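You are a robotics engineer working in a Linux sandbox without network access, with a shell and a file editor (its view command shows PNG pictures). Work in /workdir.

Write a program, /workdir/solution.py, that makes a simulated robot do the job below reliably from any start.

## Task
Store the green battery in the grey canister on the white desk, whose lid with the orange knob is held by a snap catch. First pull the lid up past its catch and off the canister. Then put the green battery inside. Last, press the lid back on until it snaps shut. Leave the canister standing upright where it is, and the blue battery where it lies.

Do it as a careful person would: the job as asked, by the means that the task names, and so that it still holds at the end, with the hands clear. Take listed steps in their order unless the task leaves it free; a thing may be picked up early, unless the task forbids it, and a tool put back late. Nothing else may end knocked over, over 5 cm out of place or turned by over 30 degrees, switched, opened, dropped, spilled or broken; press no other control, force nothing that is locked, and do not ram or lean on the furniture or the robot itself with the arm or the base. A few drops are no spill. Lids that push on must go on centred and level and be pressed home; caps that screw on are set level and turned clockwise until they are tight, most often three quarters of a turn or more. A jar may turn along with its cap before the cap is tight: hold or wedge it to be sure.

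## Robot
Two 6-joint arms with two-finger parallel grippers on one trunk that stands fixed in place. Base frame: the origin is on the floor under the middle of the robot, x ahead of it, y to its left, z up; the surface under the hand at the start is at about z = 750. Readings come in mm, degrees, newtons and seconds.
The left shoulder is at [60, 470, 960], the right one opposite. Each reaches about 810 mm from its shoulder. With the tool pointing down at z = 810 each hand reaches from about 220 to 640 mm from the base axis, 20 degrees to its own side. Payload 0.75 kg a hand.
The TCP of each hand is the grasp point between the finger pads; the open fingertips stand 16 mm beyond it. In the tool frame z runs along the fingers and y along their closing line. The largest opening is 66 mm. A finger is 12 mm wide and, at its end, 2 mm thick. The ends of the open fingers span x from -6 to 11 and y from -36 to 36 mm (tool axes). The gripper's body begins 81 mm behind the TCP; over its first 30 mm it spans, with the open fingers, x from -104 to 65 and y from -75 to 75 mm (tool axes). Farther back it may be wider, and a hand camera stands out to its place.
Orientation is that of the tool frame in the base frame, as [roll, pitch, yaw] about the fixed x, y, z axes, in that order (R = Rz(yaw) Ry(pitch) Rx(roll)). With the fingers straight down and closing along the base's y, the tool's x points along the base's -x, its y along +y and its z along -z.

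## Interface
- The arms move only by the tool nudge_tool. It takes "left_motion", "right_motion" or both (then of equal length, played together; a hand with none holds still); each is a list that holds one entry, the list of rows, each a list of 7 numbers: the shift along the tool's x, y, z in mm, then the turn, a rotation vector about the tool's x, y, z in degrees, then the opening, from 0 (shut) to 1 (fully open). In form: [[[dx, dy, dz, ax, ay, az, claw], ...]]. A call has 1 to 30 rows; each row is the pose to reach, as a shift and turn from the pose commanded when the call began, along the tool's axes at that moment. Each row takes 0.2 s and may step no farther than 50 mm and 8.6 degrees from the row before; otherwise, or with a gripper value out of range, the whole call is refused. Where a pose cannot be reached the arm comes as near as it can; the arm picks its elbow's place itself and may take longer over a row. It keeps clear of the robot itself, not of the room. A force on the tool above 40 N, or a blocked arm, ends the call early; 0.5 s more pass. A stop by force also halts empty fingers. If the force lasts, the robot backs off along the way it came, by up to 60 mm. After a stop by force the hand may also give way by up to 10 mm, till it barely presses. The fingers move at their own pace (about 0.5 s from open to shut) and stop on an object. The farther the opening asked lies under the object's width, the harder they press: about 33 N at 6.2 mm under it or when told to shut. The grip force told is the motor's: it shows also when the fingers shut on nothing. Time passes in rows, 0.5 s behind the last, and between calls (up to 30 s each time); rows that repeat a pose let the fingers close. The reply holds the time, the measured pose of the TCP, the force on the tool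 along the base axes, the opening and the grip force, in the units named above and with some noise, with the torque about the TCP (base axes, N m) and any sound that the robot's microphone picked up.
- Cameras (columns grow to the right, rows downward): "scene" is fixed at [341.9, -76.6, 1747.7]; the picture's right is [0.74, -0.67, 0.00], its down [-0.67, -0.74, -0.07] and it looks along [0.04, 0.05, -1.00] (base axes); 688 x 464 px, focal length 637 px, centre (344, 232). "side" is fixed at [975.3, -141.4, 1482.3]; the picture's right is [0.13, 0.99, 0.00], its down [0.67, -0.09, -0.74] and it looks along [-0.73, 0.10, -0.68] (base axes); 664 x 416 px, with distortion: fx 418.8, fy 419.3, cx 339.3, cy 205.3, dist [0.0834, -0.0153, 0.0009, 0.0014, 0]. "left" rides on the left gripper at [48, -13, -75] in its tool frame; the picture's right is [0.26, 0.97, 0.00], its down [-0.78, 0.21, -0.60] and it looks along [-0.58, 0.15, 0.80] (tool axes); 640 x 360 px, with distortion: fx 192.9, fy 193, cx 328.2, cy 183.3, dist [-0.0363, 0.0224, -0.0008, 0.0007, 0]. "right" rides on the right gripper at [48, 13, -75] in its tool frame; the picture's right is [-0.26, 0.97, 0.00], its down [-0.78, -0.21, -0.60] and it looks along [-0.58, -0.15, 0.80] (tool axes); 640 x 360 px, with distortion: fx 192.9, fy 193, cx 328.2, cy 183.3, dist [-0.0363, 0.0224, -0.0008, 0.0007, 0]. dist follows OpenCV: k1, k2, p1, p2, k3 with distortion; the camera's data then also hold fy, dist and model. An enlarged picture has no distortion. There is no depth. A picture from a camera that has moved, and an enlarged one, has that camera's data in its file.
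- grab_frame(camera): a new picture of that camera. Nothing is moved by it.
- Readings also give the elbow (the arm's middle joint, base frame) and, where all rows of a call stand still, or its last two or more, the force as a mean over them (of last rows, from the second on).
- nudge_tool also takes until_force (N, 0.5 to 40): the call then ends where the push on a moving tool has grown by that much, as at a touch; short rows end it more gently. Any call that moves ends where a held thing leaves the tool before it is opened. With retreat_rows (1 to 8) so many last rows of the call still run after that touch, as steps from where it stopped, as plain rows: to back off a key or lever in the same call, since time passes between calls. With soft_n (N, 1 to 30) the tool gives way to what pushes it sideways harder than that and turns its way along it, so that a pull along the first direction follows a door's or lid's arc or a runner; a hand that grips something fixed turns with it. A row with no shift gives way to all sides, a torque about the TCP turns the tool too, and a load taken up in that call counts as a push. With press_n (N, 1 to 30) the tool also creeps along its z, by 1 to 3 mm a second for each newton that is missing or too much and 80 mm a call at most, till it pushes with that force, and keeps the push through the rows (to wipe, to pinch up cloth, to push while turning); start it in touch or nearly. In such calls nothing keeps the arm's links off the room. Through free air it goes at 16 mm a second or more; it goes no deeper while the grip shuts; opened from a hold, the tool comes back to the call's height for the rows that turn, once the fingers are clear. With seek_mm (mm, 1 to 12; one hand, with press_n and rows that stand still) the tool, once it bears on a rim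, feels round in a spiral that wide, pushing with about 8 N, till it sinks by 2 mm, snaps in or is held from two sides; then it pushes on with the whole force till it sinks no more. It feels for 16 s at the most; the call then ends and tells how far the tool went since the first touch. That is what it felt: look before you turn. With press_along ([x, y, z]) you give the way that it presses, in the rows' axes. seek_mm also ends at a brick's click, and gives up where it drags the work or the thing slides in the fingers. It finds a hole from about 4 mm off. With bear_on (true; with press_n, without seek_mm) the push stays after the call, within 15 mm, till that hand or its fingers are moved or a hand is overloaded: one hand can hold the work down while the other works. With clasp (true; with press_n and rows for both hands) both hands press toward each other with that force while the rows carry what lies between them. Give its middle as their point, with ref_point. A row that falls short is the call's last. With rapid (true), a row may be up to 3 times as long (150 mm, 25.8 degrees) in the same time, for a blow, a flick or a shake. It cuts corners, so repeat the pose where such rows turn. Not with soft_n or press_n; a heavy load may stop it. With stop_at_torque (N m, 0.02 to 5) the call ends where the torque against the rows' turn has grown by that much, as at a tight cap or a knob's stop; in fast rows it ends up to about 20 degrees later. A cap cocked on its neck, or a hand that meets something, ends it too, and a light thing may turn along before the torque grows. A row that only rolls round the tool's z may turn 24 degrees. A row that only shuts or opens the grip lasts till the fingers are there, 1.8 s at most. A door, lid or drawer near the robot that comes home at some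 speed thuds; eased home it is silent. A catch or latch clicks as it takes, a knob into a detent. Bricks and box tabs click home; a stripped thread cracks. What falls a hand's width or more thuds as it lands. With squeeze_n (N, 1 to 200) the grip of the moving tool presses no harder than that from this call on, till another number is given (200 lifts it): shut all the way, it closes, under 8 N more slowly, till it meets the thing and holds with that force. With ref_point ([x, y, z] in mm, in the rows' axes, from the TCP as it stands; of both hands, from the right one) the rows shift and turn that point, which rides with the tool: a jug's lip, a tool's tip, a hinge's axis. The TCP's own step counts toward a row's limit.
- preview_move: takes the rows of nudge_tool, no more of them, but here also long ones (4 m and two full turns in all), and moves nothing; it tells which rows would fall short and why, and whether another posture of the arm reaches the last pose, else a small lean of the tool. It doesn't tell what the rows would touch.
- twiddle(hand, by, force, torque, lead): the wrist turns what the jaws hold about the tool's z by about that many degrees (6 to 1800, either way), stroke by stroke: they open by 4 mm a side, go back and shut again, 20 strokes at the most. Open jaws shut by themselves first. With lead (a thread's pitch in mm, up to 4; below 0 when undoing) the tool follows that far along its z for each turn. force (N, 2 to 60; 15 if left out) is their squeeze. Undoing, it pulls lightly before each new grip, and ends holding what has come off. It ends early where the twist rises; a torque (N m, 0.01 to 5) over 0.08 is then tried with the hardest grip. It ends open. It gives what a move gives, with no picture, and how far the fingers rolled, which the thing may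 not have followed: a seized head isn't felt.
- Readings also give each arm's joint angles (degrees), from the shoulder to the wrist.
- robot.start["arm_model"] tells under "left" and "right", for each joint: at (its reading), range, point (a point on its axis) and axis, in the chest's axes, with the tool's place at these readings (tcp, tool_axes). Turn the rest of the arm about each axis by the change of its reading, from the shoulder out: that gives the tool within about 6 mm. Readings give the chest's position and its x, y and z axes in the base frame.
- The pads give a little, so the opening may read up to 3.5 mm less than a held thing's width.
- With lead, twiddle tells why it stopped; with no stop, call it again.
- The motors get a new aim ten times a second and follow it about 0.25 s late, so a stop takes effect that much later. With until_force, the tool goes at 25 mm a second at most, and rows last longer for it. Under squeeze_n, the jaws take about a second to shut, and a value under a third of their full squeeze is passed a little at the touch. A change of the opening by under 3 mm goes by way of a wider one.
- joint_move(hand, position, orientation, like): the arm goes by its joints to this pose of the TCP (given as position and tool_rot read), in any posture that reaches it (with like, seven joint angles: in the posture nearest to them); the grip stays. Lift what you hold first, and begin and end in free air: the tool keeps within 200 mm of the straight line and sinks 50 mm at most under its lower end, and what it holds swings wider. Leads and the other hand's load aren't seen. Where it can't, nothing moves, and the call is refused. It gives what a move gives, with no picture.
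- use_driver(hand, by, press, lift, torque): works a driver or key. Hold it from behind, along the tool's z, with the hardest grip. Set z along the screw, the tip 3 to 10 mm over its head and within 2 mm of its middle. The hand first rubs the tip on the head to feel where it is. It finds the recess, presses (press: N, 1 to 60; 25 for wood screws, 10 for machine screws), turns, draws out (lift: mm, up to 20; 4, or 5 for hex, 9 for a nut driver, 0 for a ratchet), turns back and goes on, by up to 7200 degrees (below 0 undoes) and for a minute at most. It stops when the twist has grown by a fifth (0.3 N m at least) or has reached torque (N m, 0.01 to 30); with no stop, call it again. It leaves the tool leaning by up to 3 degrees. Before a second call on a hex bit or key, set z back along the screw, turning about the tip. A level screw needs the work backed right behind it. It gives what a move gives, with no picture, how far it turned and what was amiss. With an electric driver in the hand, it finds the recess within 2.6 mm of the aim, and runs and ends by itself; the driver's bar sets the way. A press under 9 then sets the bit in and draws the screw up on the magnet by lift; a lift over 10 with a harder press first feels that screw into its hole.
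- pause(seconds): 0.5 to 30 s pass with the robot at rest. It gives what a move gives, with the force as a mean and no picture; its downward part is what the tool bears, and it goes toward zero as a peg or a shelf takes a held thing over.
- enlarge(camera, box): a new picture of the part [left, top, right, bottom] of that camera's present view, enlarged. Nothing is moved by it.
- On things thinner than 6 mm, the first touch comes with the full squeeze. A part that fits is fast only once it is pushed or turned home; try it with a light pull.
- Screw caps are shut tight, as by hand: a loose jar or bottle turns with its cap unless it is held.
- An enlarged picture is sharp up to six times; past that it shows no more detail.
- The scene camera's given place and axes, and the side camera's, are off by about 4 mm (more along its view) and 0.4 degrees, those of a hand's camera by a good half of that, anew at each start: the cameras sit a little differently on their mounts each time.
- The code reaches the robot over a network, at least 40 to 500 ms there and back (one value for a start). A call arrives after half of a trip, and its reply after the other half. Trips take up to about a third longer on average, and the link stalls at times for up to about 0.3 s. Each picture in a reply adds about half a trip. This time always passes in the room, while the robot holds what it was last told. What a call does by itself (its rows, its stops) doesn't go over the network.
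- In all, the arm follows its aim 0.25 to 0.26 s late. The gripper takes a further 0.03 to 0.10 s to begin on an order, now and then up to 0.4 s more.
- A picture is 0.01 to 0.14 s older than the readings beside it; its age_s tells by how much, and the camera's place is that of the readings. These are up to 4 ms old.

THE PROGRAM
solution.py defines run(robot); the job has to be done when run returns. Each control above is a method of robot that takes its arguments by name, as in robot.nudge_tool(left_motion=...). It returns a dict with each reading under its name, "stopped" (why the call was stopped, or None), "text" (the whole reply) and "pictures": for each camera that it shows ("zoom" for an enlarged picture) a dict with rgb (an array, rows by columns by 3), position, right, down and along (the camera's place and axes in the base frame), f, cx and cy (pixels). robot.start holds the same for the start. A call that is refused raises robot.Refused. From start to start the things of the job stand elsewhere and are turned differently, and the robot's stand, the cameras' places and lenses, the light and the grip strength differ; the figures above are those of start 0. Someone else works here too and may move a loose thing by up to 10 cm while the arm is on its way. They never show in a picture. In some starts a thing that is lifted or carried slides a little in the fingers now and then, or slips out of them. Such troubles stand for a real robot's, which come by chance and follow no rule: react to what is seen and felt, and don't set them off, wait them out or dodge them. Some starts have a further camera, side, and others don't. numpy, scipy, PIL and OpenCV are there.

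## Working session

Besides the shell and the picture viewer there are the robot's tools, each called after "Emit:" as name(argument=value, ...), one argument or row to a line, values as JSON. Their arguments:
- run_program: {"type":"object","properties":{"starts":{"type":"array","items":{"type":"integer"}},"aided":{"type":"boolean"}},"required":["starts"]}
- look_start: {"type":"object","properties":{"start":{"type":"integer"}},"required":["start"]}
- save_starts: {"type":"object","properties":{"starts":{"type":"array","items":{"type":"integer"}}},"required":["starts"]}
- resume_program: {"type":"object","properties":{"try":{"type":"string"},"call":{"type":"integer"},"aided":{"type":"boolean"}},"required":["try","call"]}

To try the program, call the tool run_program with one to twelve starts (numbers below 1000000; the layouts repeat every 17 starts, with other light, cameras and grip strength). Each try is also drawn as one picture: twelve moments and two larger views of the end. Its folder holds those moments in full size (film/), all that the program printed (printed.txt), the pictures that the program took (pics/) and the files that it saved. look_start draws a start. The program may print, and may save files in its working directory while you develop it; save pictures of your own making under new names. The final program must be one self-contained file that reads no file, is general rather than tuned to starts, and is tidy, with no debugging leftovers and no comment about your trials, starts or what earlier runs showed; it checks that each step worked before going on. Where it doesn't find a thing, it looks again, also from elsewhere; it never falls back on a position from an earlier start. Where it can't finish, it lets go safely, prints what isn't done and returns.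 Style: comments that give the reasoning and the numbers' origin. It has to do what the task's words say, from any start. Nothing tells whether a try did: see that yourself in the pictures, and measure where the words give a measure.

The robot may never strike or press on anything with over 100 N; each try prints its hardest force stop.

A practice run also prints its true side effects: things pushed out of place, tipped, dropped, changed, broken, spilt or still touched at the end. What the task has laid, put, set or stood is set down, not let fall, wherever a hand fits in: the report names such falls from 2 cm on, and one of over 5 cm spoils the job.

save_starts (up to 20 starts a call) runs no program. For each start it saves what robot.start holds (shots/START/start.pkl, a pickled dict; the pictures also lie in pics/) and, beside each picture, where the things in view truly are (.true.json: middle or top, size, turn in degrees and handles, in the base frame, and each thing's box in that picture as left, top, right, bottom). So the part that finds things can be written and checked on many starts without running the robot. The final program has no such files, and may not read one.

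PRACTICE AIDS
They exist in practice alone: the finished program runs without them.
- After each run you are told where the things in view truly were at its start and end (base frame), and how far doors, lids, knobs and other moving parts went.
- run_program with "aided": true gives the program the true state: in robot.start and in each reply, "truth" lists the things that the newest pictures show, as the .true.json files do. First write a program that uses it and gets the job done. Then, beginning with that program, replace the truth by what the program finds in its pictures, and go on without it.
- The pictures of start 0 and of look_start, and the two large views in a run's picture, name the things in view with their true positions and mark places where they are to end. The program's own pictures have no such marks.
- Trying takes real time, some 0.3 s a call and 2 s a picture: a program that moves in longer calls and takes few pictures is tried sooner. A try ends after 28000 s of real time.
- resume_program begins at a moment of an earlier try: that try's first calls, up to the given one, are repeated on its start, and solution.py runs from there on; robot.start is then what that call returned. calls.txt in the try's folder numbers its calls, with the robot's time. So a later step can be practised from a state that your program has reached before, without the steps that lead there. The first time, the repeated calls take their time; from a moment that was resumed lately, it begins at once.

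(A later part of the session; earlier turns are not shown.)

```bash
cd /workdir && wc -l src/*.py dev/*.py && cat src/0_head.py src/1_vision.py
```

```text
  123 src/0_head.py
  243 src/1_vision.py
  224 src/2_arm.py
  168 src/3_job.py
   13 dev/e1.py
   22 dev/e2.py
   22 dev/e3.py
   37 dev/e4.py
   31 dev/e5.py
   70 dev/lib0.py
   17 dev/mont.py
   17 dev/plot.py
    6 dev/t1.py
   52 dev/t2.py
   27 dev/t3.py
   43 dev/t4.py
   24 dev/t5.py
   55 dev/vis0.py
   51 dev/wrap.py
   57 dev/x1.py
 1302 total
"""Store the green battery in the grey canister and snap its lid back on.

The scene camera says roughly where things are.  The arms' readings are off by
millimetres and degrees, so every grip and every placing is aimed with the
hand's own camera, by fitting the outline of a known shape to its picture.
Lengths are in mm, angles in degrees, forces in N.
"""
import itertools

import cv2
import numpy as np
from scipy import ndimage
from scipy.signal import fftconvolve
from scipy.spatial.transform import Rotation

# Sizes of the things, measured in enlarged pictures.
DESK_Z = 750.0
CAN_RADIUS, CAN_HEIGHT = 53.0, 135.0
RIM_RADIUS = 52.0                 # the sharp edge that the mouth shows
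RIM_Z = DESK_Z + CAN_HEIGHT
LID_RADIUS, LID_HEIGHT = 56.0, 44.0
SKIRT = 13.5                      # a shut lid's lower edge lies this far under the rim
KNOB_Z = 36.5                     # widest part of the knob, over the lid's lower edge
LID_PROFILE = [(54.6, 0.3), (54.5, 14.8), (54.0, 16.5), (52.5, 18.1), (50.1, 19.5), (42.1, 21.4)]
KNOB_PROFILE = [(9.1, 33.4), (10.2, 34.8), (10.7, 36.4), (10.5, 38.3), (9.9, 40.2), (9.1, 41.6), (7.7, 42.5)]
CELL_RADIUS, CELL_LENGTH = 7.0, 50.0   # an AA battery
SLEEVE = 38.0                     # its coloured part; the rest is a silver cap at one end

# The gripper in the tool frame, from its data sheet and its outline in pictures.
OPEN = 66.0
TIP_Z = 16.0
TIP_X = (-1.3, 8.1)               # the straight end of a finger

UP = np.array([0.0, 0.0, 1.0])
FINGERS_DOWN = np.diag([-1.0, 1.0, -1.0])


class Trouble(Exception):
    """A step did not work; the job looks again and retries."""


# ---------------------------------------------------------------- geometry

def turn(vector):
    return Rotation.from_rotvec(np.asarray(vector, float), degrees=True).as_matrix()


def turn_vector(matrix):
    return Rotation.from_matrix(matrix).as_rotvec(degrees=True)


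def about_y(angle):
    c, s = np.cos(np.radians(angle)), np.sin(np.radians(angle))
    return np.array([[c, 0, s], [0, 1, 0], [-s, 0, c]])


def about_z(angle):
    c, s = np.cos(np.radians(angle)), np.sin(np.radians(angle))
    return np.array([[c, -s, 0], [s, c, 0], [0, 0, 1]])


def length(vector):
    return np.linalg.norm(vector, axis=-1)


def unit(vector):
    return vector / np.maximum(length(vector), 1e-9)[..., None]


def heading(vector):
    return float(np.degrees(np.arctan2(vector[1], vector[0])))


def wrap(angle):
    return (angle + 180.0) % 360.0 - 180.0


def angle_between(a, b):
    return float(np.degrees(np.arctan2(length(np.cross(a, b)), np.dot(a, b))))


def swing(a, b):
    """The smallest rotation that takes direction a to direction b."""
    return turn(unit(np.cross(a, b)) * angle_between(a, b))


def at_height(point, z):
    return np.array([point[0], point[1], z])


def leaning(yaw, lean, roll=0.0):
    """Tool axes with the fingers leaning from straight down toward `yaw`, hand camera trailing."""
    return about_z(yaw) @ turn([roll, 0, 0]) @ about_y(-lean) @ FINGERS_DOWN


class Pose:
    """A place p and axes R (columns)."""

    def __init__(self, p, R=np.eye(3)):
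        self.p, self.R = np.array(p, float), np.array(R, float)

    def __matmul__(self, other):
        return Pose(self.apply(other.p), self.R @ other.R)

    def apply(self, points):
        return np.asarray(points, float) @ self.R.T + self.p

    def inverse(self):
        return Pose(-self.R.T @ self.p, self.R.T)

    def shifted(self, vector):
        return Pose(self.p + vector, self.R)

    @property
    def axis(self):
        return self.R[:, 2]


def pose_with(point, place, R):
    """The tool pose of axes R that has the tool's `point` at `place`."""
    return Pose(place - R @ point, R)


# ---------------------------------------------------------------- pictures

def camera_pose(picture):
    return Pose(picture["position"], np.column_stack([picture[k] for k in ("right", "down", "along")]))


class View:
    """A picture together with its camera; `pose` overrides the camera's given place."""

    def __init__(self, picture, pose=None):
        self.rgb = picture["rgb"].astype(np.float32)
        self.pose = pose or camera_pose(picture)
        self.focal = np.array([picture["f"], picture.get("fy", picture["f"])])
        self.centre = np.array([picture["cx"], picture["cy"]])
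        self.dist = np.array(picture.get("dist", np.zeros(5)), float)
        self.size = np.array(self.rgb.shape[1::-1])
        self.hidden = np.zeros(self.rgb.shape[:2], np.uint8)

    def project(self, points):
        local = self.pose.inverse().apply(points)
        x, y = (local[..., k] / np.maximum(local[..., 2], 1.0) for k in (0, 1))
        k1, k2, p1, p2, k3 = self.dist
        r2 = np.minimum(x * x + y * y, 5.0)       # the lens model holds only inside the picture
        gain = 1 + r2 * (k1 + r2 * (k2 + r2 * k3))
        bent = [x * gain + 2 * p1 * x * y + p2 * (r2 + 2 * x * x),
                y * gain + 2 * p2 * x * y + p1 * (r2 + 2 * y * y)]
        return np.stack(bent, -1) * self.focal + self.centre

    def rays(self, pixels):
        bent = ((np.asarray(pixels, float) - self.centre) / self.focal).reshape(-1, 1, 2)
        flat = cv2.undistortPoints(bent, np.eye(3), self.dist).reshape(-1, 2)
        return unit(np.c_[flat, np.ones(len(flat))] @ self.pose.R.T)

    def on_level(self, pixels, z):
        rays = self.rays(pixels)
        return self.pose.p + rays * ((z - self.pose.p[2]) / np.minimum(rays[:, 2:], -1e-3))

    def shows(self, pixels):
        inside = np.all((pixels > 2) & (pixels < self.size - 2), axis=-1)
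        index = np.clip(pixels, 0, self.size - 1).astype(int)
        return inside & (self.hidden[index[..., 1], index[..., 0]] == 0)

    def hide(self, points):
        """Leave out what the convex body with these corners covers."""
        hull = cv2.convexHull(np.clip(self.project(points), -2e4, 2e4).astype(np.int32))
        cv2.fillConvexPoly(self.hidden, hull, 1)

    def box_round(self, points):
        """A box for `enlarge` that holds these points, at most the six times that stay sharp."""
        pixels = np.clip(self.project(points), 0, self.size)
        low, high = pixels.min(0), pixels.max(0)
        half = np.clip(((high - low) / self.size).max(), 1 / 6, 1) * self.size / 2
        middle = np.clip((low + high) / 2, half, self.size - half)
        return [int(round(v)) for v in (*(middle - half), *(middle + half))]

    def level_grid(self, middle, span, cell):
        """Points of a level square round `middle`, and their pixels."""
        steps = np.arange(-span, span + cell / 2, cell)
        x, y = np.meshgrid(steps, steps)
        points = middle + np.stack([x, y, 0 * x], -1)
        return points, self.project(points)

    def tint(self, colour):
        """How orange, green or blue each pixel is, with the light's cast taken out."""
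        smooth = cv2.GaussianBlur(self.rgb, (0, 0), 0.7)
        some = smooth[::4, ::4].reshape(-1, 3)
        white = np.median(some[some.sum(1) >= np.median(some.sum(1))], axis=0) + 1
        r, g, b = np.moveaxis(smooth * white.mean() / white, -1, 0)
        excess = {"orange": np.minimum(r - b, 3 * (r - g)) / 2,
                  "green": g - np.maximum(r, b), "blue": b - np.maximum(r, g)}[colour]
        return excess / (r + g + b + 40)          # the 40 keeps the grain of dark parts out

    def blobs(self, colour):
        """Pixels of each patch of that colour; closing bridges glints and lettering."""
        mask = (self.tint(colour) > 0.055).astype(np.uint8)
        mask = cv2.morphologyEx(mask, cv2.MORPH_CLOSE, np.ones((5, 5), np.uint8))
        count, labels, stats, _ = cv2.connectedComponentsWithStats(mask)
        return [np.argwhere(labels == k)[:, ::-1] + 0.5 for k in range(1, count) if stats[k, 4] >= 12]


def sample(image, pixels):
    x, y = ((pixels[..., k] - 0.5).astype(np.float32) for k in (0, 1))
    return cv2.remap(image, x, y, cv2.INTER_LINEAR, borderMode=cv2.BORDER_REPLICATE)


def lathe(profile, count=96):
    """Points on the circles (radius, height) of a round body."""
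    angle = np.linspace(0, 2 * np.pi, count, endpoint=False)
    return np.concatenate([np.c_[r * np.cos(angle), r * np.sin(angle), np.full(count, z)] for r, z in profile])


def ball(middle, radius):
    return middle + radius * lathe([(0, -1), (0.7, -0.7), (1, 0), (0.7, 0.7), (0, 1)], 12)


# An outline is a function of a view and of the thing's pose.  It gives the
# curves that show as edges from there, as points in the thing's own frame.

def silhouette(view, pose, points, count):
    pixels = view.project(pose.apply(points))
    hull = cv2.convexHull(pixels.astype(np.float32), returnPoints=False).ravel()
    hull = np.r_[hull, hull[0]]
    along = np.r_[0, np.cumsum(length(np.diff(pixels[hull], axis=0)))]
    even = np.linspace(0, along[-1], count, endpoint=False)
    return np.column_stack([np.interp(even, along, points[hull, k]) for k in range(3)])


def lid_outline(view, pose):
    return [silhouette(view, pose, lathe(LID_PROFILE), 140), silhouette(view, pose, lathe(KNOB_PROFILE), 50)]


def rim_outline(view, pose):
    return [lathe([(RIM_RADIUS, 0.0)], 160)]


def sleeve_outline(view, pose):
    """The two sides of a battery's sleeve and the near halves of its ends; z is its axis."""
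    eye = pose.inverse().apply(view.pose.p)
    half = np.arccos(min(CELL_RADIUS / max(length(eye[:2]), 1e-6), 0.99))
    angle = np.arctan2(eye[1], eye[0]) + np.linspace(-half, half, 18)
    arc = CELL_RADIUS * np.c_[np.cos(angle), np.sin(angle), 0 * angle]
    end = UP * SLEEVE / 2
    sides = [np.linspace(arc[k] - 0.9 * end, arc[k] + 0.9 * end, 24) for k in (0, -1)]
    return sides + [arc[2:-2] - end, arc[2:-2] + end]


def finger_section(side, opening, back, margin=0.0):
    """Corners of a finger's cross-section, `back` mm from its tip.

    The fingers are wedges; the slopes are read off their outline in pictures.
    """
    xs = (TIP_X[0] - 0.36 * back - margin, TIP_X[1] + 0.22 * back + margin)
    ys = (opening / 2 + 0.10 * back - margin, opening / 2 + 1.8 + 0.45 * back + margin)
    return np.array([[x, side * y, TIP_Z - back] for x in xs for y in ys])


def fingers_outline(view, pose):
    curves = []
    for side in (-1, 1):
        tip, near, far = (finger_section(side, OPEN, back) for back in (0, 1, 32))
        curves += [np.linspace(near[k], far[k], 14) for k in (0, 3)]
        curves.append(np.linspace(tip[0], tip[2], 12)[1:-1])
    return curves


def fit_outline(view, outline, guess, shift, tilt):
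    """Move `guess` until the outline lies on edges of the picture.

    `shift` (mm) and `tilt` (degrees) say how far off the guess may be.  Returns
    the pose and the share of the visible outline that has an edge under it.
    Glints and shadows make edges too, so the first rounds let random handfuls
    of edges vote for a pose; the later ones refine it on the nearest edges.
    """
    image = 100 * np.log(cv2.GaussianBlur(view.rgb, (0, 0), 0.7) + 60)   # contrast, not brightness
    spread = np.r_[np.full(3, shift), np.full(2, tilt)]
    random = np.random.default_rng(0)
    pose, share = guess, 0.0

    def moved(step):
        step = step * spread
        return Pose(pose.p + step[:3], pose.R @ turn([*step[3:], 0]))

    for scope in (2.0, 0.7, 0, 0, 0):
        curves = outline(view, pose)
        points = np.concatenate(curves)
        pixels = view.project(pose.apply(points))
        along = unit(np.concatenate([np.gradient(view.project(pose.apply(c)), axis=0) for c in curves]))
        seen = view.shows(pixels)
        if seen.sum() < 20:
            return pose, 0.0
        points, pixels, along = points[seen], pixels[seen], along[seen]
        across = along[:, ::-1] * [1, -1]
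        slope = np.column_stack([np.sum((view.project(moved(0.01 * e).apply(points)) - pixels) * across, 1) / 0.01
                                 for e in np.eye(5)])

        # Edge strength across the outline, every quarter pixel, averaged a little along it.
        reach = int(np.clip(scope * np.median(length(slope)), 5, 70))
        offsets = np.arange(-4 * reach, 4 * reach + 1) / 4
        line = pixels[:, None] + across[:, None] * offsets[:, None]
        profile = np.mean([sample(image, line + k * along[:, None]) for k in (-1.5, 0, 1.5)], axis=0)
        strength = 4 * length(ndimage.gaussian_filter1d(profile, 2.5, axis=1, order=1))
        edge = (strength == ndimage.maximum_filter1d(strength, 13, axis=1)) & (strength > 1.5) & view.shows(line)
        edge[:, [0, -1]] = False
        weight = edge * strength / (strength + 4)     # a very strong edge counts no more than a clear one
        if edge.sum() < 10:
            return pose, 0.0

        if scope:
            rows, columns = np.nonzero(edge)
            odds = weight[rows, columns] ** 3
            pick = random.choice(len(rows), (3000, 5), p=odds / odds.sum())
            a, b = slope[rows[pick]], offsets[columns[pick]]
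            a[::2, 3:] = 0                            # handfuls of three hit more often
            at = a.transpose(0, 2, 1)
            steps = np.linalg.solve(at @ a + 0.3 * np.eye(5), at @ b[..., None])[..., 0]
            steps[0] = 0
            reward = ndimage.grey_dilation(weight, structure=-(np.arange(-10, 11)[None] / 10.0) ** 2)
            reward[:, [0, -1]] = 0
            index = np.clip(np.round(4 * (steps @ slope.T + reach)), 0, len(offsets) - 1).astype(int)
            votes = reward[np.arange(len(points)), index].mean(1) - 0.004 * np.sum(steps ** 2, 1)
            step = steps[votes.argmax()]
        else:
            step = np.zeros(5)

        for tolerance in (2.0, 1.0, 0.5):
            gap = np.abs(offsets - (slope @ step)[:, None])
            pull = weight / (1 + (gap / tolerance) ** 2) ** 2
            best = pull.argmax(1)
            weighted = slope * pull.max(1)[:, None]
            step = np.linalg.solve(weighted.T @ slope + np.eye(5), weighted.T @ offsets[best])
        share = float(np.mean((edge & (gap < 1.0)).any(1)))
        pose = moved(step)
    return pose, share


def find_ring(view, middle, radius, span):
    """The middle of the level circle of that radius that shows best within `span` of `middle`."""
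    points, pixels = view.level_grid(middle, span + radius + 5, 1.0)
    grey = sample(100 * np.log(cv2.GaussianBlur(view.rgb.mean(2), (0, 0), 1.0) + 60), pixels)
    down, right = np.gradient(grey)
    # Squaring the gradient drops its sign: the ring may be lighter or darker than what is behind it.
    edges = (right + 1j * down) ** 2 * view.shows(pixels)
    edges /= np.abs(edges) + 2.0
    steps = np.arange(-int(radius) - 5, int(radius) + 6)
    spoke = steps[None] + 1j * steps[:, None]
    ring = np.exp(-((np.abs(spoke) - radius) / 2.0) ** 2 - 2j * np.angle(spoke))
    score = fftconvolve(edges, ring, mode="same").real
    score[length(points - middle) > span] = -np.inf
    return points[np.unravel_index(score.argmax(), score.shape)]


def find_patches(view, colour, z, long, wide):
    """Middle and direction of each patch of that colour whose size at height z is in the given ranges."""
    found = []
    for pixels in view.blobs(colour):
        points = view.on_level(pixels, z)
        variance, axes = np.linalg.eigh(np.cov(points[:, :2].T))
        size = np.sqrt(12 * np.maximum(variance, 0))      # the sides of a rectangle with that variance
        if long[0] < size[1] < long[1] and wide[0] < size[0] < wide[1]:
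            found.append((points.mean(0), np.r_[axes[:, 1], 0]))
    return found
```

```bash
cd /workdir && cat src/2_arm.py
```

```text
# ---------------------------------------------------------------- the arms

class Arm:
    """One arm: its kinematics, its commanded pose and its camera.

    Joints are (base, shoulder, elbow, forearm roll, wrist pitch, wrist roll),
    signed as the right arm reads them.  Poses handed in and out are the tool's
    true ones as far as known: `skew` turns the axes as read into the true axes.
    """

    LIMITS = np.array([[-170, 170], [-95, 66], [4, 172], [-165, 165], [-100, 121], [-165, 165]])
    # A joint stays stuck until its command leads it by about this much, and
    # shoulder and elbow hang lower by about so many degrees a metre of lever;
    # both from comparing commands with readings in free air.
    FRICTION = np.array([0.08, 0.95, 0.25, 0.12, 0.2, 0.12])
    SAG = np.array([2.6, 1.4])

    def __init__(self, robot, side):
        self.robot, self.side = robot, side
        model = robot.start["arm_model"][side]
        joints = np.array(model["point"])
        self.shoulder = joints[1] + np.round(robot.start["chest position"])
        self.upper, self.fore = length(joints[3] - joints[1]), length(joints[5] - joints[3])
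        self.hand = length(model["tcp"] - joints[5])
        upper = joints[3] - joints[1]
        outward = unit((joints[5] - joints[1]) * [1, 1, 0])
        self.kink = heading([upper[2], upper @ outward]) - model["at"][1]   # the upper arm is cranked
        mirror = -1 if side == "left" else 1
        self.signs = np.array([mirror, 1, 1, mirror, 1, mirror])

        self.skew = np.eye(3)
        self.heard = []
        self.read(robot.start)
        self.claw = self.opening / OPEN
        self.picture = robot.start["pictures"][side]
        self.mount = self.reading.inverse() @ camera_pose(self.picture)
        self.mount_error = None
        self.load = np.zeros((0, 4))          # balls (x, y, z, radius) round a held thing, tool frame
        self.command = self.reading           # rows count from the commanded pose, which no reading tells
        self.aim = self.joints
        self.lead, self.trim = np.zeros(6), np.zeros(6)

    # Kinematics

    def links(self, q):
        """Elbow, wrist and tool pose, as they would be read at joints q."""
        base = about_z(q[0])
        elbow = self.shoulder + base @ about_y(q[1] + self.kink)[:, 2] * self.upper
        forearm = base @ about_y(q[1] + q[2])
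        wrist = elbow + forearm[:, 2] * self.fore
        R = forearm @ about_z(q[3]) @ about_y(q[4]) @ about_z(q[5])
        return elbow, wrist, Pose(wrist + R[:, 2] * self.hand, R)

    def postures(self, read):
        """Both sets of joints, elbow up, at which the tool reads as this pose."""
        wrist = read.p - read.axis * self.hand - self.shoulder
        cosine = (wrist @ wrist - self.upper ** 2 - self.fore ** 2) / (2 * self.upper * self.fore)
        bend = np.arccos(np.clip(cosine, -1, 1))
        rise = heading([self.upper + self.fore * np.cos(bend), self.fore * np.sin(bend)])
        arm = [heading(wrist), angle_between(UP, wrist) - rise - self.kink, np.degrees(bend) + self.kink]
        rest = (about_z(arm[0]) @ about_y(arm[1] + arm[2])).T @ read.R
        roll, pitch, twist = heading(rest[:, 2]), angle_between(UP, rest[:, 2]), heading([-rest[2, 0], rest[2, 1]])
        return [np.r_[arm, roll, pitch, twist], np.r_[arm, wrap(roll + 180), -pitch, wrap(twist + 180)]]

    def solve(self, pose, near=np.zeros(6)):
        """Joints for a true pose, with the wrist rolled as nearly as may be as in `near`."""
        return min(self.postures(Pose(pose.p, pose.R @ self.skew.T)), key=lambda q: length((q - near)[[3, 5]]))

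    def slack(self, pose):
        """How much farther the arm could stretch at this pose."""
        return self.upper + self.fore - length(pose.p - pose.R @ self.skew[2] * self.hand - self.shoulder)

    def allows(self, q):
        return bool(np.all((q >= self.LIMITS[:, 0]) & (q <= self.LIMITS[:, 1])))

    def balls(self, q):
        """Balls (x, y, z, radius) that cover forearm, gripper and load at joints q."""
        elbow, wrist, read = self.links(q)
        half = self.claw * OPEN / 2 if self.claw else self.opening / 2
        tool = [(3, side * (half + 1 + 0.27 * back), TIP_Z - back, 4 + 0.37 * back)
                for side in (-1, 1) for back in (6, 20, 38, 60)]
        tool += [(3, y, -86, 23) for y in (-60, -30, 0, 30, 60)]          # finger rail
        tool += [(51, self.mount.p[1], -79, 14), (-78, 0, -125, 36)]      # the two camera housings
        tool += [(0, 0, z, 38) for z in (-125, -165, -200)]               # motor and wrist
        tool = np.vstack([tool, self.load])
        tool[:, :3] = Pose(read.p, read.R @ self.skew).apply(tool[:, :3])
        return np.vstack([tool, np.c_[np.linspace(elbow, wrist, 8), np.full(8, 36)]])

    # Readings

    def read(self, reply):
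        axes = Rotation.from_euler("xyz", reply[self.side + "_tool_rot"], degrees=True).as_matrix()
        self.reading = Pose(reply[self.side + "_position"], axes)
        # The pose is told more finely than the joint angles, which only pick the posture.
        told = np.delete(reply[self.side + "_joint angles"], 2) * self.signs
        self.joints = min(self.postures(self.reading), key=lambda q: length(wrap(q - told)))
        self.opening = reply[self.side + "_grip_width"]
        self.force = np.array(reply[self.side + "_wrist_force"])
        if reply.get("heard"):
            self.heard.append(str(reply["heard"]))

    @property
    def pose(self):
        return Pose(self.reading.p, self.reading.R @ self.skew)

    # Moving

    def drive(self, q):
        """The pose to command so that the joints come to rest at q."""
        # The lead swings over to the new side within a quarter of its own width.
        self.lead = np.clip(self.lead + 4 * (q - self.aim), -self.FRICTION, self.FRICTION)
        self.aim = q
        elbow, wrist, tool = self.links(q)
        weight = (wrist + tool.p) / 2
        outward = about_z(q[0])[:, 0]
        sag = self.SAG * [(weight - self.shoulder) @ outward, (weight - elbow) @ outward] / 1000
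        return self.links(q + self.lead + self.trim - np.r_[0, sag, 0, 0, 0])[2]

    def resync(self):
        """Command the present pose outright, so that the commanded pose is known and nothing is pressed."""
        self.aim, self.lead, self.trim = self.joints, np.zeros(6), np.zeros(6)
        self.command = self.drive(self.joints)
        try:
            self.read(self.robot.joint_move(
                hand=self.side, position=self.command.p.tolist(),
                orientation=Rotation.from_matrix(self.command.R).as_euler("xyz", degrees=True).tolist(),
                like=np.insert(self.joints * self.signs, 2, 0).tolist()))
        except self.robot.Refused:
            pass      # the arm rests near its command anyhow, and `settle` takes up the rest

    def send(self, commands):
        """Play commanded poses, one a row, with rows put in where a step would be too long."""
        poses = []
        for before, after in zip([self.command] + commands, commands):
            shift, spin = after.p - before.p, turn_vector(after.R @ before.R.T)
            count = int(max(length(shift) / 48, length(spin) / 8.3)) + 1
            poses += [Pose(before.p + shift * t, turn(spin * t) @ before.R) for t in np.arange(1, count + 1) / count]
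        for first in range(0, len(poses), 30):
            batch = poses[first:first + 30]
            steps = [self.command.inverse() @ pose for pose in batch]
            rows = [[*step.p.tolist(), *turn_vector(step.R).tolist(), float(self.claw)] for step in steps]
            reply = self.robot.nudge_tool(**{self.side + "_motion": [rows]})
            self.command = batch[-1]
            self.read(reply)
            fault = reply["stopped"] or next((reply[key] for key in reply if "out of reach" in key), None)
            if fault:
                self.resync()
                raise Trouble(f"the {self.side} arm's move ended early: {fault}")

    def sweep(self, stations):
        """Go through these joint sets in free air, starting and ending gently."""
        stations = np.array([self.aim, *stations])
        # At most about 30 mm or 6 degrees a row, as each joint carries the tool.
        effort = np.r_[0, np.cumsum(np.abs(np.diff(stations, axis=0) / [3, 3, 4, 8, 6, 8]).max(1) + 1e-6)]
        count = int(1.3 * effort[-1]) + 2
        eased = effort[-1] * (1 - np.cos(np.pi * np.arange(1, count + 1) / count)) / 2
        self.trim = np.zeros(6)
        self.send([self.drive(np.array([np.interp(t, effort, joint) for joint in stations.T])) for t in eased])

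    def slide(self, goal, step=8.0):
        """Go to `goal` in a straight line, `step` mm a row."""
        if self.slack(goal) < 1 or not self.allows(self.solve(goal, self.aim)):
            raise Trouble(f"the {self.side} arm does not reach {np.round(goal.p)}")
        start = self.links(self.aim)[2] @ Pose(np.zeros(3), self.skew)
        shift, spin = goal.p - start.p, turn_vector(goal.R @ start.R.T)
        count = int(max(length(shift) / step, length(spin) / 3)) + 1
        self.send([self.drive(self.solve(Pose(start.p + shift * t, turn(spin * t) @ start.R), self.aim))
                   for t in np.arange(1, count + 1) / count])

    def settle(self, goal, point, within, rounds=6):
        """Trim the command until the tool's `point` reads `within` (sideways, up) mm of where `goal` has it."""
        def error(q):
            pose = self.links(q)[2] @ Pose(np.zeros(3), self.skew)
            return np.r_[goal.apply(point) - pose.apply(point), turn_vector(goal.R @ pose.R.T)]

        for left in range(rounds, -1, -1):
            miss = error(self.joints)
            if length(miss[:2]) < within[0] and abs(miss[2]) < within[1] and length(miss[3:5]) < 1.2:
                return True
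            if not left or length(miss[:3]) > 25:     # so far off, something is in the way
                return False
            slope = np.column_stack([(miss - error(self.joints + 0.01 * e)) / 0.01 for e in np.eye(6)])
            change = np.linalg.solve(slope.T @ slope + 0.1 * np.eye(6), slope.T @ miss)
            if abs(change[1]) < 0.5:                  # too little for the sticky shoulder: the others make up for it
                slope[:, 1] = 0
                change = np.linalg.solve(slope.T @ slope + 0.1 * np.eye(6), slope.T @ miss)
            self.trim += 0.8 * change
            self.lead = np.clip(self.lead + change, -self.FRICTION, self.FRICTION)
            self.send([self.drive(self.aim)])

    def grip(self, opening):
        """Set the fingers; the rows that stand still outlast their delay and travel."""
        self.claw = opening / OPEN
        self.send([self.command] * 2)

    # The hand's camera

    def look(self, points):
        """An enlarged picture round these points, with the camera's true place and the fingers left out."""
        box = View(self.picture, self.pose @ self.mount).box_round(points)
        picture = self.robot.enlarge(camera=self.side, box=box)["pictures"]["zoom"]
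        self.reading = camera_pose(picture) @ self.mount.inverse()
        view = View(picture, self.pose @ self.mount.shifted(self.mount_error))
        for side in (-1, 1):
            wedge = [finger_section(side, self.opening, back, margin) for back, margin in ((-1, 1), (42, 1.5), (58, 9))]
            view.hide(self.pose.apply(np.vstack(wedge[:2])))
            view.hide(self.pose.apply(np.vstack(wedge[1:])))
        return view

    def calibrate(self):
        """Find how the camera sits on its mount from the open fingers, whose place in the tool is known."""
        if self.mount_error is not None:
            return
        if self.claw < 0.99:
            self.grip(OPEN)
        corners = np.vstack([finger_section(side, OPEN, back, 4) for side in (-1, 1) for back in (-6, 25)])
        box = View(self.picture, self.mount).box_round(corners)
        picture = self.robot.enlarge(camera=self.side, box=box)["pictures"]["zoom"]
        fingers, share = fit_outline(View(picture, self.mount), fingers_outline, Pose(np.zeros(3)), 4.0, 0.001)
        if share < 0.6:
            raise Trouble(f"the {self.side} camera does not show its fingers")
        self.mount_error = -fingers.p
```

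```bash
cd /workdir && cat src/3_job.py dev/x1.py dev/wrap.py
```

```text
# ---------------------------------------------------------------- the job

KNOB_GRIP = np.array([2.5, 0.0, 7.5])     # where the knob's widest part sits between the fingers
PLATE_X, PLATE_Z = 183.0, 835.0           # front edge and top of the plate that the arms stand on


class Desk:
    """A map of the bare desk, from a view in which `seed` lies on it."""

    CELL = 4.0

    def __init__(self, view, seed):
        self.points, pixels = view.level_grid(at_height(seed, DESK_Z), 420, self.CELL)
        shade = np.log(ndimage.gaussian_filter(sample(view.rgb.mean(2), pixels), 1.0) + 20)
        near = (length(self.points - seed) < 80) & view.shows(pixels)
        plain = (np.hypot(*np.gradient(shade)) < 0.03) & view.shows(pixels)
        labels, _ = ndimage.label(ndimage.binary_opening(plain & (shade > np.median(shade[near]) - 0.45), iterations=3))
        votes = np.bincount(labels[near], minlength=2)
        self.room = self.CELL * ndimage.distance_transform_edt(np.pad(labels == 1 + votes[1:].argmax(), 1))[1:-1, 1:-1]

    def spots(self, room):
        free = self.room[::3, ::3] >= room
        return self.points[::3, ::3][free], self.room[::3, ::3][free]


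def gap_to_post(balls, middle, radius, top):
    """Least distance of the balls from an upright cylinder on the desk."""
    beside, above = length(balls[:, :2] - middle[:2]) - radius, balls[:, 2] - top
    outside = np.hypot(np.maximum(beside, 0), np.maximum(above, 0))
    return float((outside + np.minimum(np.maximum(beside, above), 0) - balls[:, 3]).min())


class Job:
    def __init__(self, robot):
        self.robot = robot
        self.arms = [Arm(robot, "left"), Arm(robot, "right")]
        self.can = None
        self.lid = None
        self.cell = None
        self.blue = []
        self.desk = None

    def clearance(self, arm, q, other):
        balls = arm.balls(q)
        posts = [(p, 32, DESK_Z + 15) for p in self.blue]
        if self.can is not None:
            posts.append((self.can, CAN_RADIUS, RIM_Z))
        if self.lid is not None:
            posts += [(self.lid.p, LID_RADIUS, self.lid.p[2] + 24), (self.lid.p, 11, self.lid.p[2] + LID_HEIGHT)]
        plate = np.hypot(np.maximum(balls[:, 0] - PLATE_X, 0), np.maximum(balls[:, 2] - PLATE_Z, 0))
        apart = (length(balls[:, None, :3] - other[:, :3]) - other[:, 3]).min(1)
        fixed = np.minimum.reduce([balls[:, 2] - DESK_Z + 12, plate, apart]) - balls[:, 3]
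        return min([fixed.min()] + [gap_to_post(balls, *post) for post in posts])

    def other_balls(self, arm):
        other = self.arms[arm is self.arms[0]]
        return other.balls(other.aim)

    def travel(self, arm, goal):
        other = self.other_balls(arm)
        ends = min(self.clearance(arm, arm.aim, other), self.clearance(arm, goal, other))
        best = None
        for first, second in sorted(itertools.product((0, 8, 16, 26), repeat=2), key=sum):
            way = [arm.aim, arm.aim - first * np.eye(6)[1], goal - second * np.eye(6)[1], goal]
            gaps = [self.clearance(arm, q, other) for a, b in zip(way, way[1:])
                    for q in np.linspace(a, b, int(np.abs((b - a) / [2, 2, 3, 5, 5, 8]).max()) + 2)]
            if all(map(arm.allows, way[1:])) and (best is None or min(gaps) > best[0] + 1):
                best = min(gaps), way
                if min(gaps) > min(ends - 2, 30):
                    break
        if best is None or best[0] < min(ends - 4, 12):
            raise Trouble(f"no clear way for the {arm.side} arm")
        arm.sweep(best[1][1:])

    def park(self, arm):
        rest = np.array([70.0, -25, 108, 0, 97, 0]) * arm.signs
        if np.abs(arm.aim - rest).max() > 3:
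            self.travel(arm, rest)

    def overview(self, camera="scene"):
        return View(self.robot.grab_frame(camera=camera)["pictures"][camera])

    def level(self, arm, thing):
        """A thing known to be level shows the hand's own tilt; correct both."""
        pose = arm.pose
        back = swing(thing.axis, UP)
        arm.skew = arm.reading.R.T @ back @ pose.R
        return Pose(pose.p + back @ (thing.p - pose.p))

    def see_lid(self, arm, guess, scope, shift=5.0, tilt=4.0):
        view = arm.look(guess.apply(lathe([(LID_RADIUS + scope, 10)], 16)))
        knob = guess.apply(UP * KNOB_Z)
        seen = [p for p, _ in find_patches(view, "orange", knob[2], (12, 34), (9, 28))]
        if not seen:
            raise Trouble("the hand camera does not show the knob")
        found = min(seen, key=lambda p: length(p - knob))
        lid, share = fit_outline(view, lid_outline, guess.shifted(found - knob), shift, tilt)
        if share < 0.55:
            raise Trouble("the hand camera does not show the lid's outline")
        return lid

    def see_rim(self, arm, guess, scope, tilt):
        view = arm.look(guess + lathe([(RIM_RADIUS + scope, 0)], 16))
        rim, share = fit_outline(view, rim_outline, Pose(find_ring(view, guess, RIM_RADIUS, scope)), 4.0, tilt)
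        if share < 0.6:
            raise Trouble("the hand camera does not show the canister's rim")
        return rim

    def outward(self, arm, place, lean):
        return leaning(heading(place - arm.shoulder), lean)

    def least_lean(self, arm, place, slack):
        for lean in range(0, 36, 2):
            if arm.slack(Pose(place, self.outward(arm, place, lean))) > slack:
                return lean
        return np.inf

    # The lid

    def grip_knob(self, arm, lean):
        def over(height):
            R = self.outward(arm, self.lid.p, lean)
            return pose_with(KNOB_GRIP, self.lid.apply(UP * (KNOB_Z + height)), R)

        self.travel(arm, arm.solve(over(50)))
        arm.calibrate()
        self.lid = self.level(arm, self.see_lid(arm, self.lid, 30))
        arm.claw = 44 / OPEN
        arm.slide(over(20))
        self.lid = self.level(arm, self.see_lid(arm, self.lid, 8, 2.0, 1.5))
        arm.slide(over(0), 5)
        arm.settle(over(0), KNOB_GRIP, (0.8, 1.0))
        arm.grip(0)
        if not 15 < arm.opening < 24:
            raise Trouble("the fingers did not shut on the knob")

    def cell_grips(self, arm, cell):
        other = self.other_balls(arm)
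        found = []
        for sign, lean, roll in itertools.product((-1, 1), range(48, -1, -4), range(-16, 17, 4)):
            grip = cell_grip(cell, sign, lean, roll)
            poses = [grip, grip.shifted(UP * 40)]
            if min(map(arm.slack, poses)) < 9:
                continue
            q = [arm.solve(pose) for pose in poses]
            if not all(map(arm.allows, q)) or np.abs(q[0] - q[1]).max() > 40:
                continue
            gap = min(self.clearance(arm, k, other) for k in q)
            if gap > 8:
                straight = max(0, 20 - min(abs(k[4]) for k in q))
                found.append((48 - lean + 0.7 * abs(roll) + straight, sign, lean, roll))
        return found


def cell_point(lean, roll):
    """Where the battery's axis crosses the fingers' ends, with their lower corner just clear of the desk."""
    depth = CELL_RADIUS - 1.2 - 8 * abs(np.sin(np.radians(roll)))
    sine, cosine = np.sin(np.radians(lean)), np.cos(np.radians(lean))
    along = min(depth / max(sine, 0.01), 4.7 + 4 * sine)
    return np.array([TIP_X[1] - along, 0, TIP_Z - (depth - along * sine) / cosine])


def cell_grip(cell, sign, lean, roll):
    ahead = sign * cell.axis
    R = swing(at_height(ahead, 0), ahead) @ leaning(heading(ahead), lean, roll)
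    return pose_with(cell_point(lean, roll), cell.p - ahead * (SLEEVE / 2 - 9), R)


def run(robot):
    j=Job(robot)
    v=View(robot.start['pictures']['scene'])
    k=find_patches(v,'orange',908,(12,34),(12,28))[0][0]
    j.can=at_height(k,RIM_Z); j.lid=Pose(at_height(k,RIM_Z-SKIRT))
    for a in j.arms: a.resync(); a.calibrate(); j.park(a)
    v=j.overview()
    p,ax=find_patches(v,'green',757,(25,60),(6,22))[0]; j.cell=Pose(p,swing(UP,ax))
    arm=j.arms[1]; lean=0
    j.grip_knob(arm,lean)
    j.can=j.lid.p+UP*SKIRT
    home=arm.pose
    held=arm.pose.inverse()@j.see_lid(arm,j.lid,6,2,2); j.lid=None
    arm.slide(home.shifted(UP*45),3)
    held2=arm.pose.inverse()@j.see_lid(arm,arm.pose@held,6,2,2); print('held',held.p,held2.p,np.degrees(held.axis),np.degrees(held2.axis),arm.pose.p-home.p)
    spot=np.array([450,-250,DESK_Z]); R=j.outward(arm,spot,lean); R=swing(R@held2.axis,UP)@R
    arm.load=np.c_[held2.apply(lathe([(45,11)],12)),np.full(12,13)]
    j.travel(arm,arm.solve(pose_with(held2.p,spot+UP*30,R)))
    for h in(12,8,4,0,-4,-8):
        arm.slide(pose_with(held2.p,spot+UP*h,R),4); print(h,arm.pose.apply(held2.p),arm.force)
    arm.resync(); print(arm.pose.apply(held2.p),arm.force)
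    j.lid=arm.pose@held2
    arm.grip(44); arm.load=np.zeros((0,4)); arm.slide(arm.pose.shifted(UP*45))
    j.lid=j.level(arm,j.see_lid(arm,j.lid,15)); print('skew',turn_vector(arm.skew))
    c,sign,ln,roll=min(j.cell_grips(arm,j.cell)); print('grip',c,sign,ln,roll)
    j.travel(arm,arm.solve(cell_grip(j.cell,sign,ln,roll).shifted(UP*40)))
    for h in(16,0):
        view=arm.look(ball(j.cell.p,45 if h else 28))
        px=max(view.blobs('green'),key=len); d=length(j.cell.p-view.pose.p)
        j.cell,sh=fit_outline(view,sleeve_outline,Pose(view.pose.p+view.rays(px.mean(0))[0]*d,j.cell.R),8 if h else 3,5 if h else 2)
        arm.claw=30/OPEN
        g=cell_grip(j.cell,sign,ln,roll).shifted(UP*h); arm.slide(g,5); arm.settle(g,cell_point(ln,roll),(2,3) if h else(1.5,.8))
    arm.look(ball(j.cell.p,40))
    def zs(P,r):
        robot.enlarge(camera='side',box=View(robot.start['pictures']['side']).box_round(ball(P,r)))
    arm.grip(0); arm.look(ball(j.cell.p,40)); zs(j.cell.p,60)
    arm.load=np.array([[-10,0,28,14],[-22,0,38,14]])
    arm.slide(g.shifted(UP*40))
    R=j.outward(arm,j.can,0)
    j.travel(arm,arm.solve(Pose(j.can+UP*75,R))); zs(arm.pose.p,70)
    rim=j.level(arm,j.see_rim(arm,j.can,25,4)); print('skew',turn_vector(arm.skew),rim.p,j.can)
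    arm.slide(Pose(rim.p-UP*15,R)); arm.settle(Pose(rim.p-UP*15,R),np.array([0,0,-50.]),(1.5,3))
    arm.slide(Pose(rim.p-UP*65,R),5); arm.settle(Pose(rim.p-UP*65,R),np.array([0,0,-50.]),(1.5,1.5),2)
    zs(j.can,90); print(_truth())
    arm.grip(21); arm.slide(Pose(rim.p+UP*60,R),5)
    rim=j.level(arm,j.see_rim(arm,rim.p,15,2)); print('skew',turn_vector(arm.skew),rim.p,j.can); j.can=rim.p
    skew=arm.skew
    j.grip_knob(arm,lean); held=arm.pose.inverse()@j.lid; j.lid=None
    arm.slide(arm.pose.shifted(UP*30)); arm.load=np.c_[held.apply(lathe([(45,11)],12)),np.full(12,13)]
    arm.skew=skew
    j.travel(arm,arm.solve(pose_with(held.p,j.can+UP*30,R)))
    lid=j.see_lid(arm,arm.pose@held,6,2,3); held=arm.pose.inverse()@lid; R=swing(R@held.axis,UP)@R
    g=pose_with(held.p,j.can+UP*4,R); arm.slide(g,5); arm.settle(g,held.p,(.5,1.2),10)
    zs(j.can,70); print(_truth())
    for h in(-4,-10,-14,-18,-22,-26,-30,-35,-40):
        arm.slide(pose_with(held.p,j.can+UP*h,R),3); j.overview('side'); print(h,arm.pose.apply(held.p)-j.can,arm.force,arm.opening,_truth())
    arm.resync(); arm.grip(44); arm.slide(arm.pose.shifted(UP*40)); j.see_lid(arm,Pose(j.can-UP*SKIRT),10)
# ======== development wrapper
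import pickle as _pk, os as _os
np.set_printoptions(suppress=True,precision=1,linewidth=170)
_LOG={'fits':[],'moves':[],'n':0,'truth':None,'t':0}
class _Spy:
    def __init__(s,r): s._r=r; s.start=r.start; s.Refused=r.Refused; _LOG['truth']=r.start.get('truth')
    def __getattr__(s,name):
        def call(**kw):
            _LOG['n']+=1
            try: r=getattr(s._r,name)(**kw)
            except s.Refused as e:
                print('#%d REFUSED'%_LOG['n'],name,e); raise
            if r.get('truth') and r.get('pictures'): _LOG['truth']=r['truth']
            _LOG['t']=r.get('time',_LOG['t'])
            odd={k:v for k,v in r.items() if v and not k.startswith(('left_','right_','chest')) and 'joints allow' not in k and k not in('text','pictures','time','truth','taken')}
            if odd: print('#%d'%_LOG['n'],name,odd)
            return r
        return call
def _truth():
    return ' | '.join('%s %s t%s y%s'%(o['name'][:3],[int(v) for v in o['centre']],o['tilt'],int(o['yaw'])) for o in (_LOG['truth'] or []) if o['name'][:3] in('can','lid','aa ') and not(o['name'][:2]=='aa' and o['yaw']==-45))
_fit=fit_outline
def fit_outline(view,outline,guess,shift,tilt):
    pose,share=_fit(view,outline,guess,shift,tilt)
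    print('#%d t%.0f fit %s p'%(_LOG['n'],_LOG['t'],outline.__name__[:-8]),pose.p,'d',pose.p-guess.p,'axis',np.degrees(pose.axis),'share %.2f'%share,_truth())
    im=np.ascontiguousarray(view.rgb[...,::-1]).astype(np.uint8)
    _LOG['fits'].append(dict(n=_LOG['n'],name=outline.__name__,png=cv2.imencode('.png',im)[1],hid=cv2.imencode('.png',view.hidden)[1],cam=(view.pose.p,view.pose.R),focal=view.focal,centre=view.centre,dist=view.dist,guess=(guess.p,guess.R),pose=(pose.p,pose.R),shift=shift,tilt=tilt,share=share,truth=_LOG['truth']))
    px=view.project(pose.apply(np.concatenate(outline(view,pose))))
    for p,ok in zip(px,view.shows(px)): cv2.circle(im,tuple(np.round((np.clip(p,-99,9999)-.5)*8).astype(int).tolist()),8,(0,0,255) if ok else(255,0,0),-1,cv2.LINE_AA,3)
    cv2.imwrite('fit_%03d_%02d_%s.jpg'%(_LOG['n'],len(_LOG['fits']),outline.__name__[:3]),im)
    return pose,share
_send=Arm.send
def _send2(s,commands,*a,**k):
    try: return _send(s,commands,*a,**k)
    finally:
        qc=min(s.postures(s.command),key=lambda q:length(q-s.joints))
        _LOG['moves'].append(dict(n=_LOG['n'],t=_LOG['t'],side=s.side,qc=qc,qm=s.joints,aim=s.aim,lead=s.lead.copy(),trim=s.trim.copy(),F=s.force,w=s.opening,p=s.reading.p,pa=s.links(s.aim)[2].p,rows=len(commands)))
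Arm.send=_send2
_settle=Arm.settle
def _settle2(s,goal,point,*a,**k):
    n=_LOG['n']; e0=s.pose.apply(point)-goal.apply(point); ok=_settle(s,goal,point,*a,**k)
    print('#%d settle'%_LOG['n'],ok,'rounds',_LOG['n']-n,e0,'->',s.pose.apply(point)-goal.apply(point),turn_vector(s.pose.R@goal.R.T),'q',s.joints.round())
    return ok
Arm.settle=_settle2
_grip=Arm.grip
def _grip2(s,*a,**k):
    _grip(s,*a,**k); print('#%d grip'%_LOG['n'],s.side,a,'->',s.opening)
Arm.grip=_grip2
_run=run
def run(robot):
    try: _run(_Spy(robot))
    finally: _pk.dump(_LOG,open('log.pkl','wb'))
```

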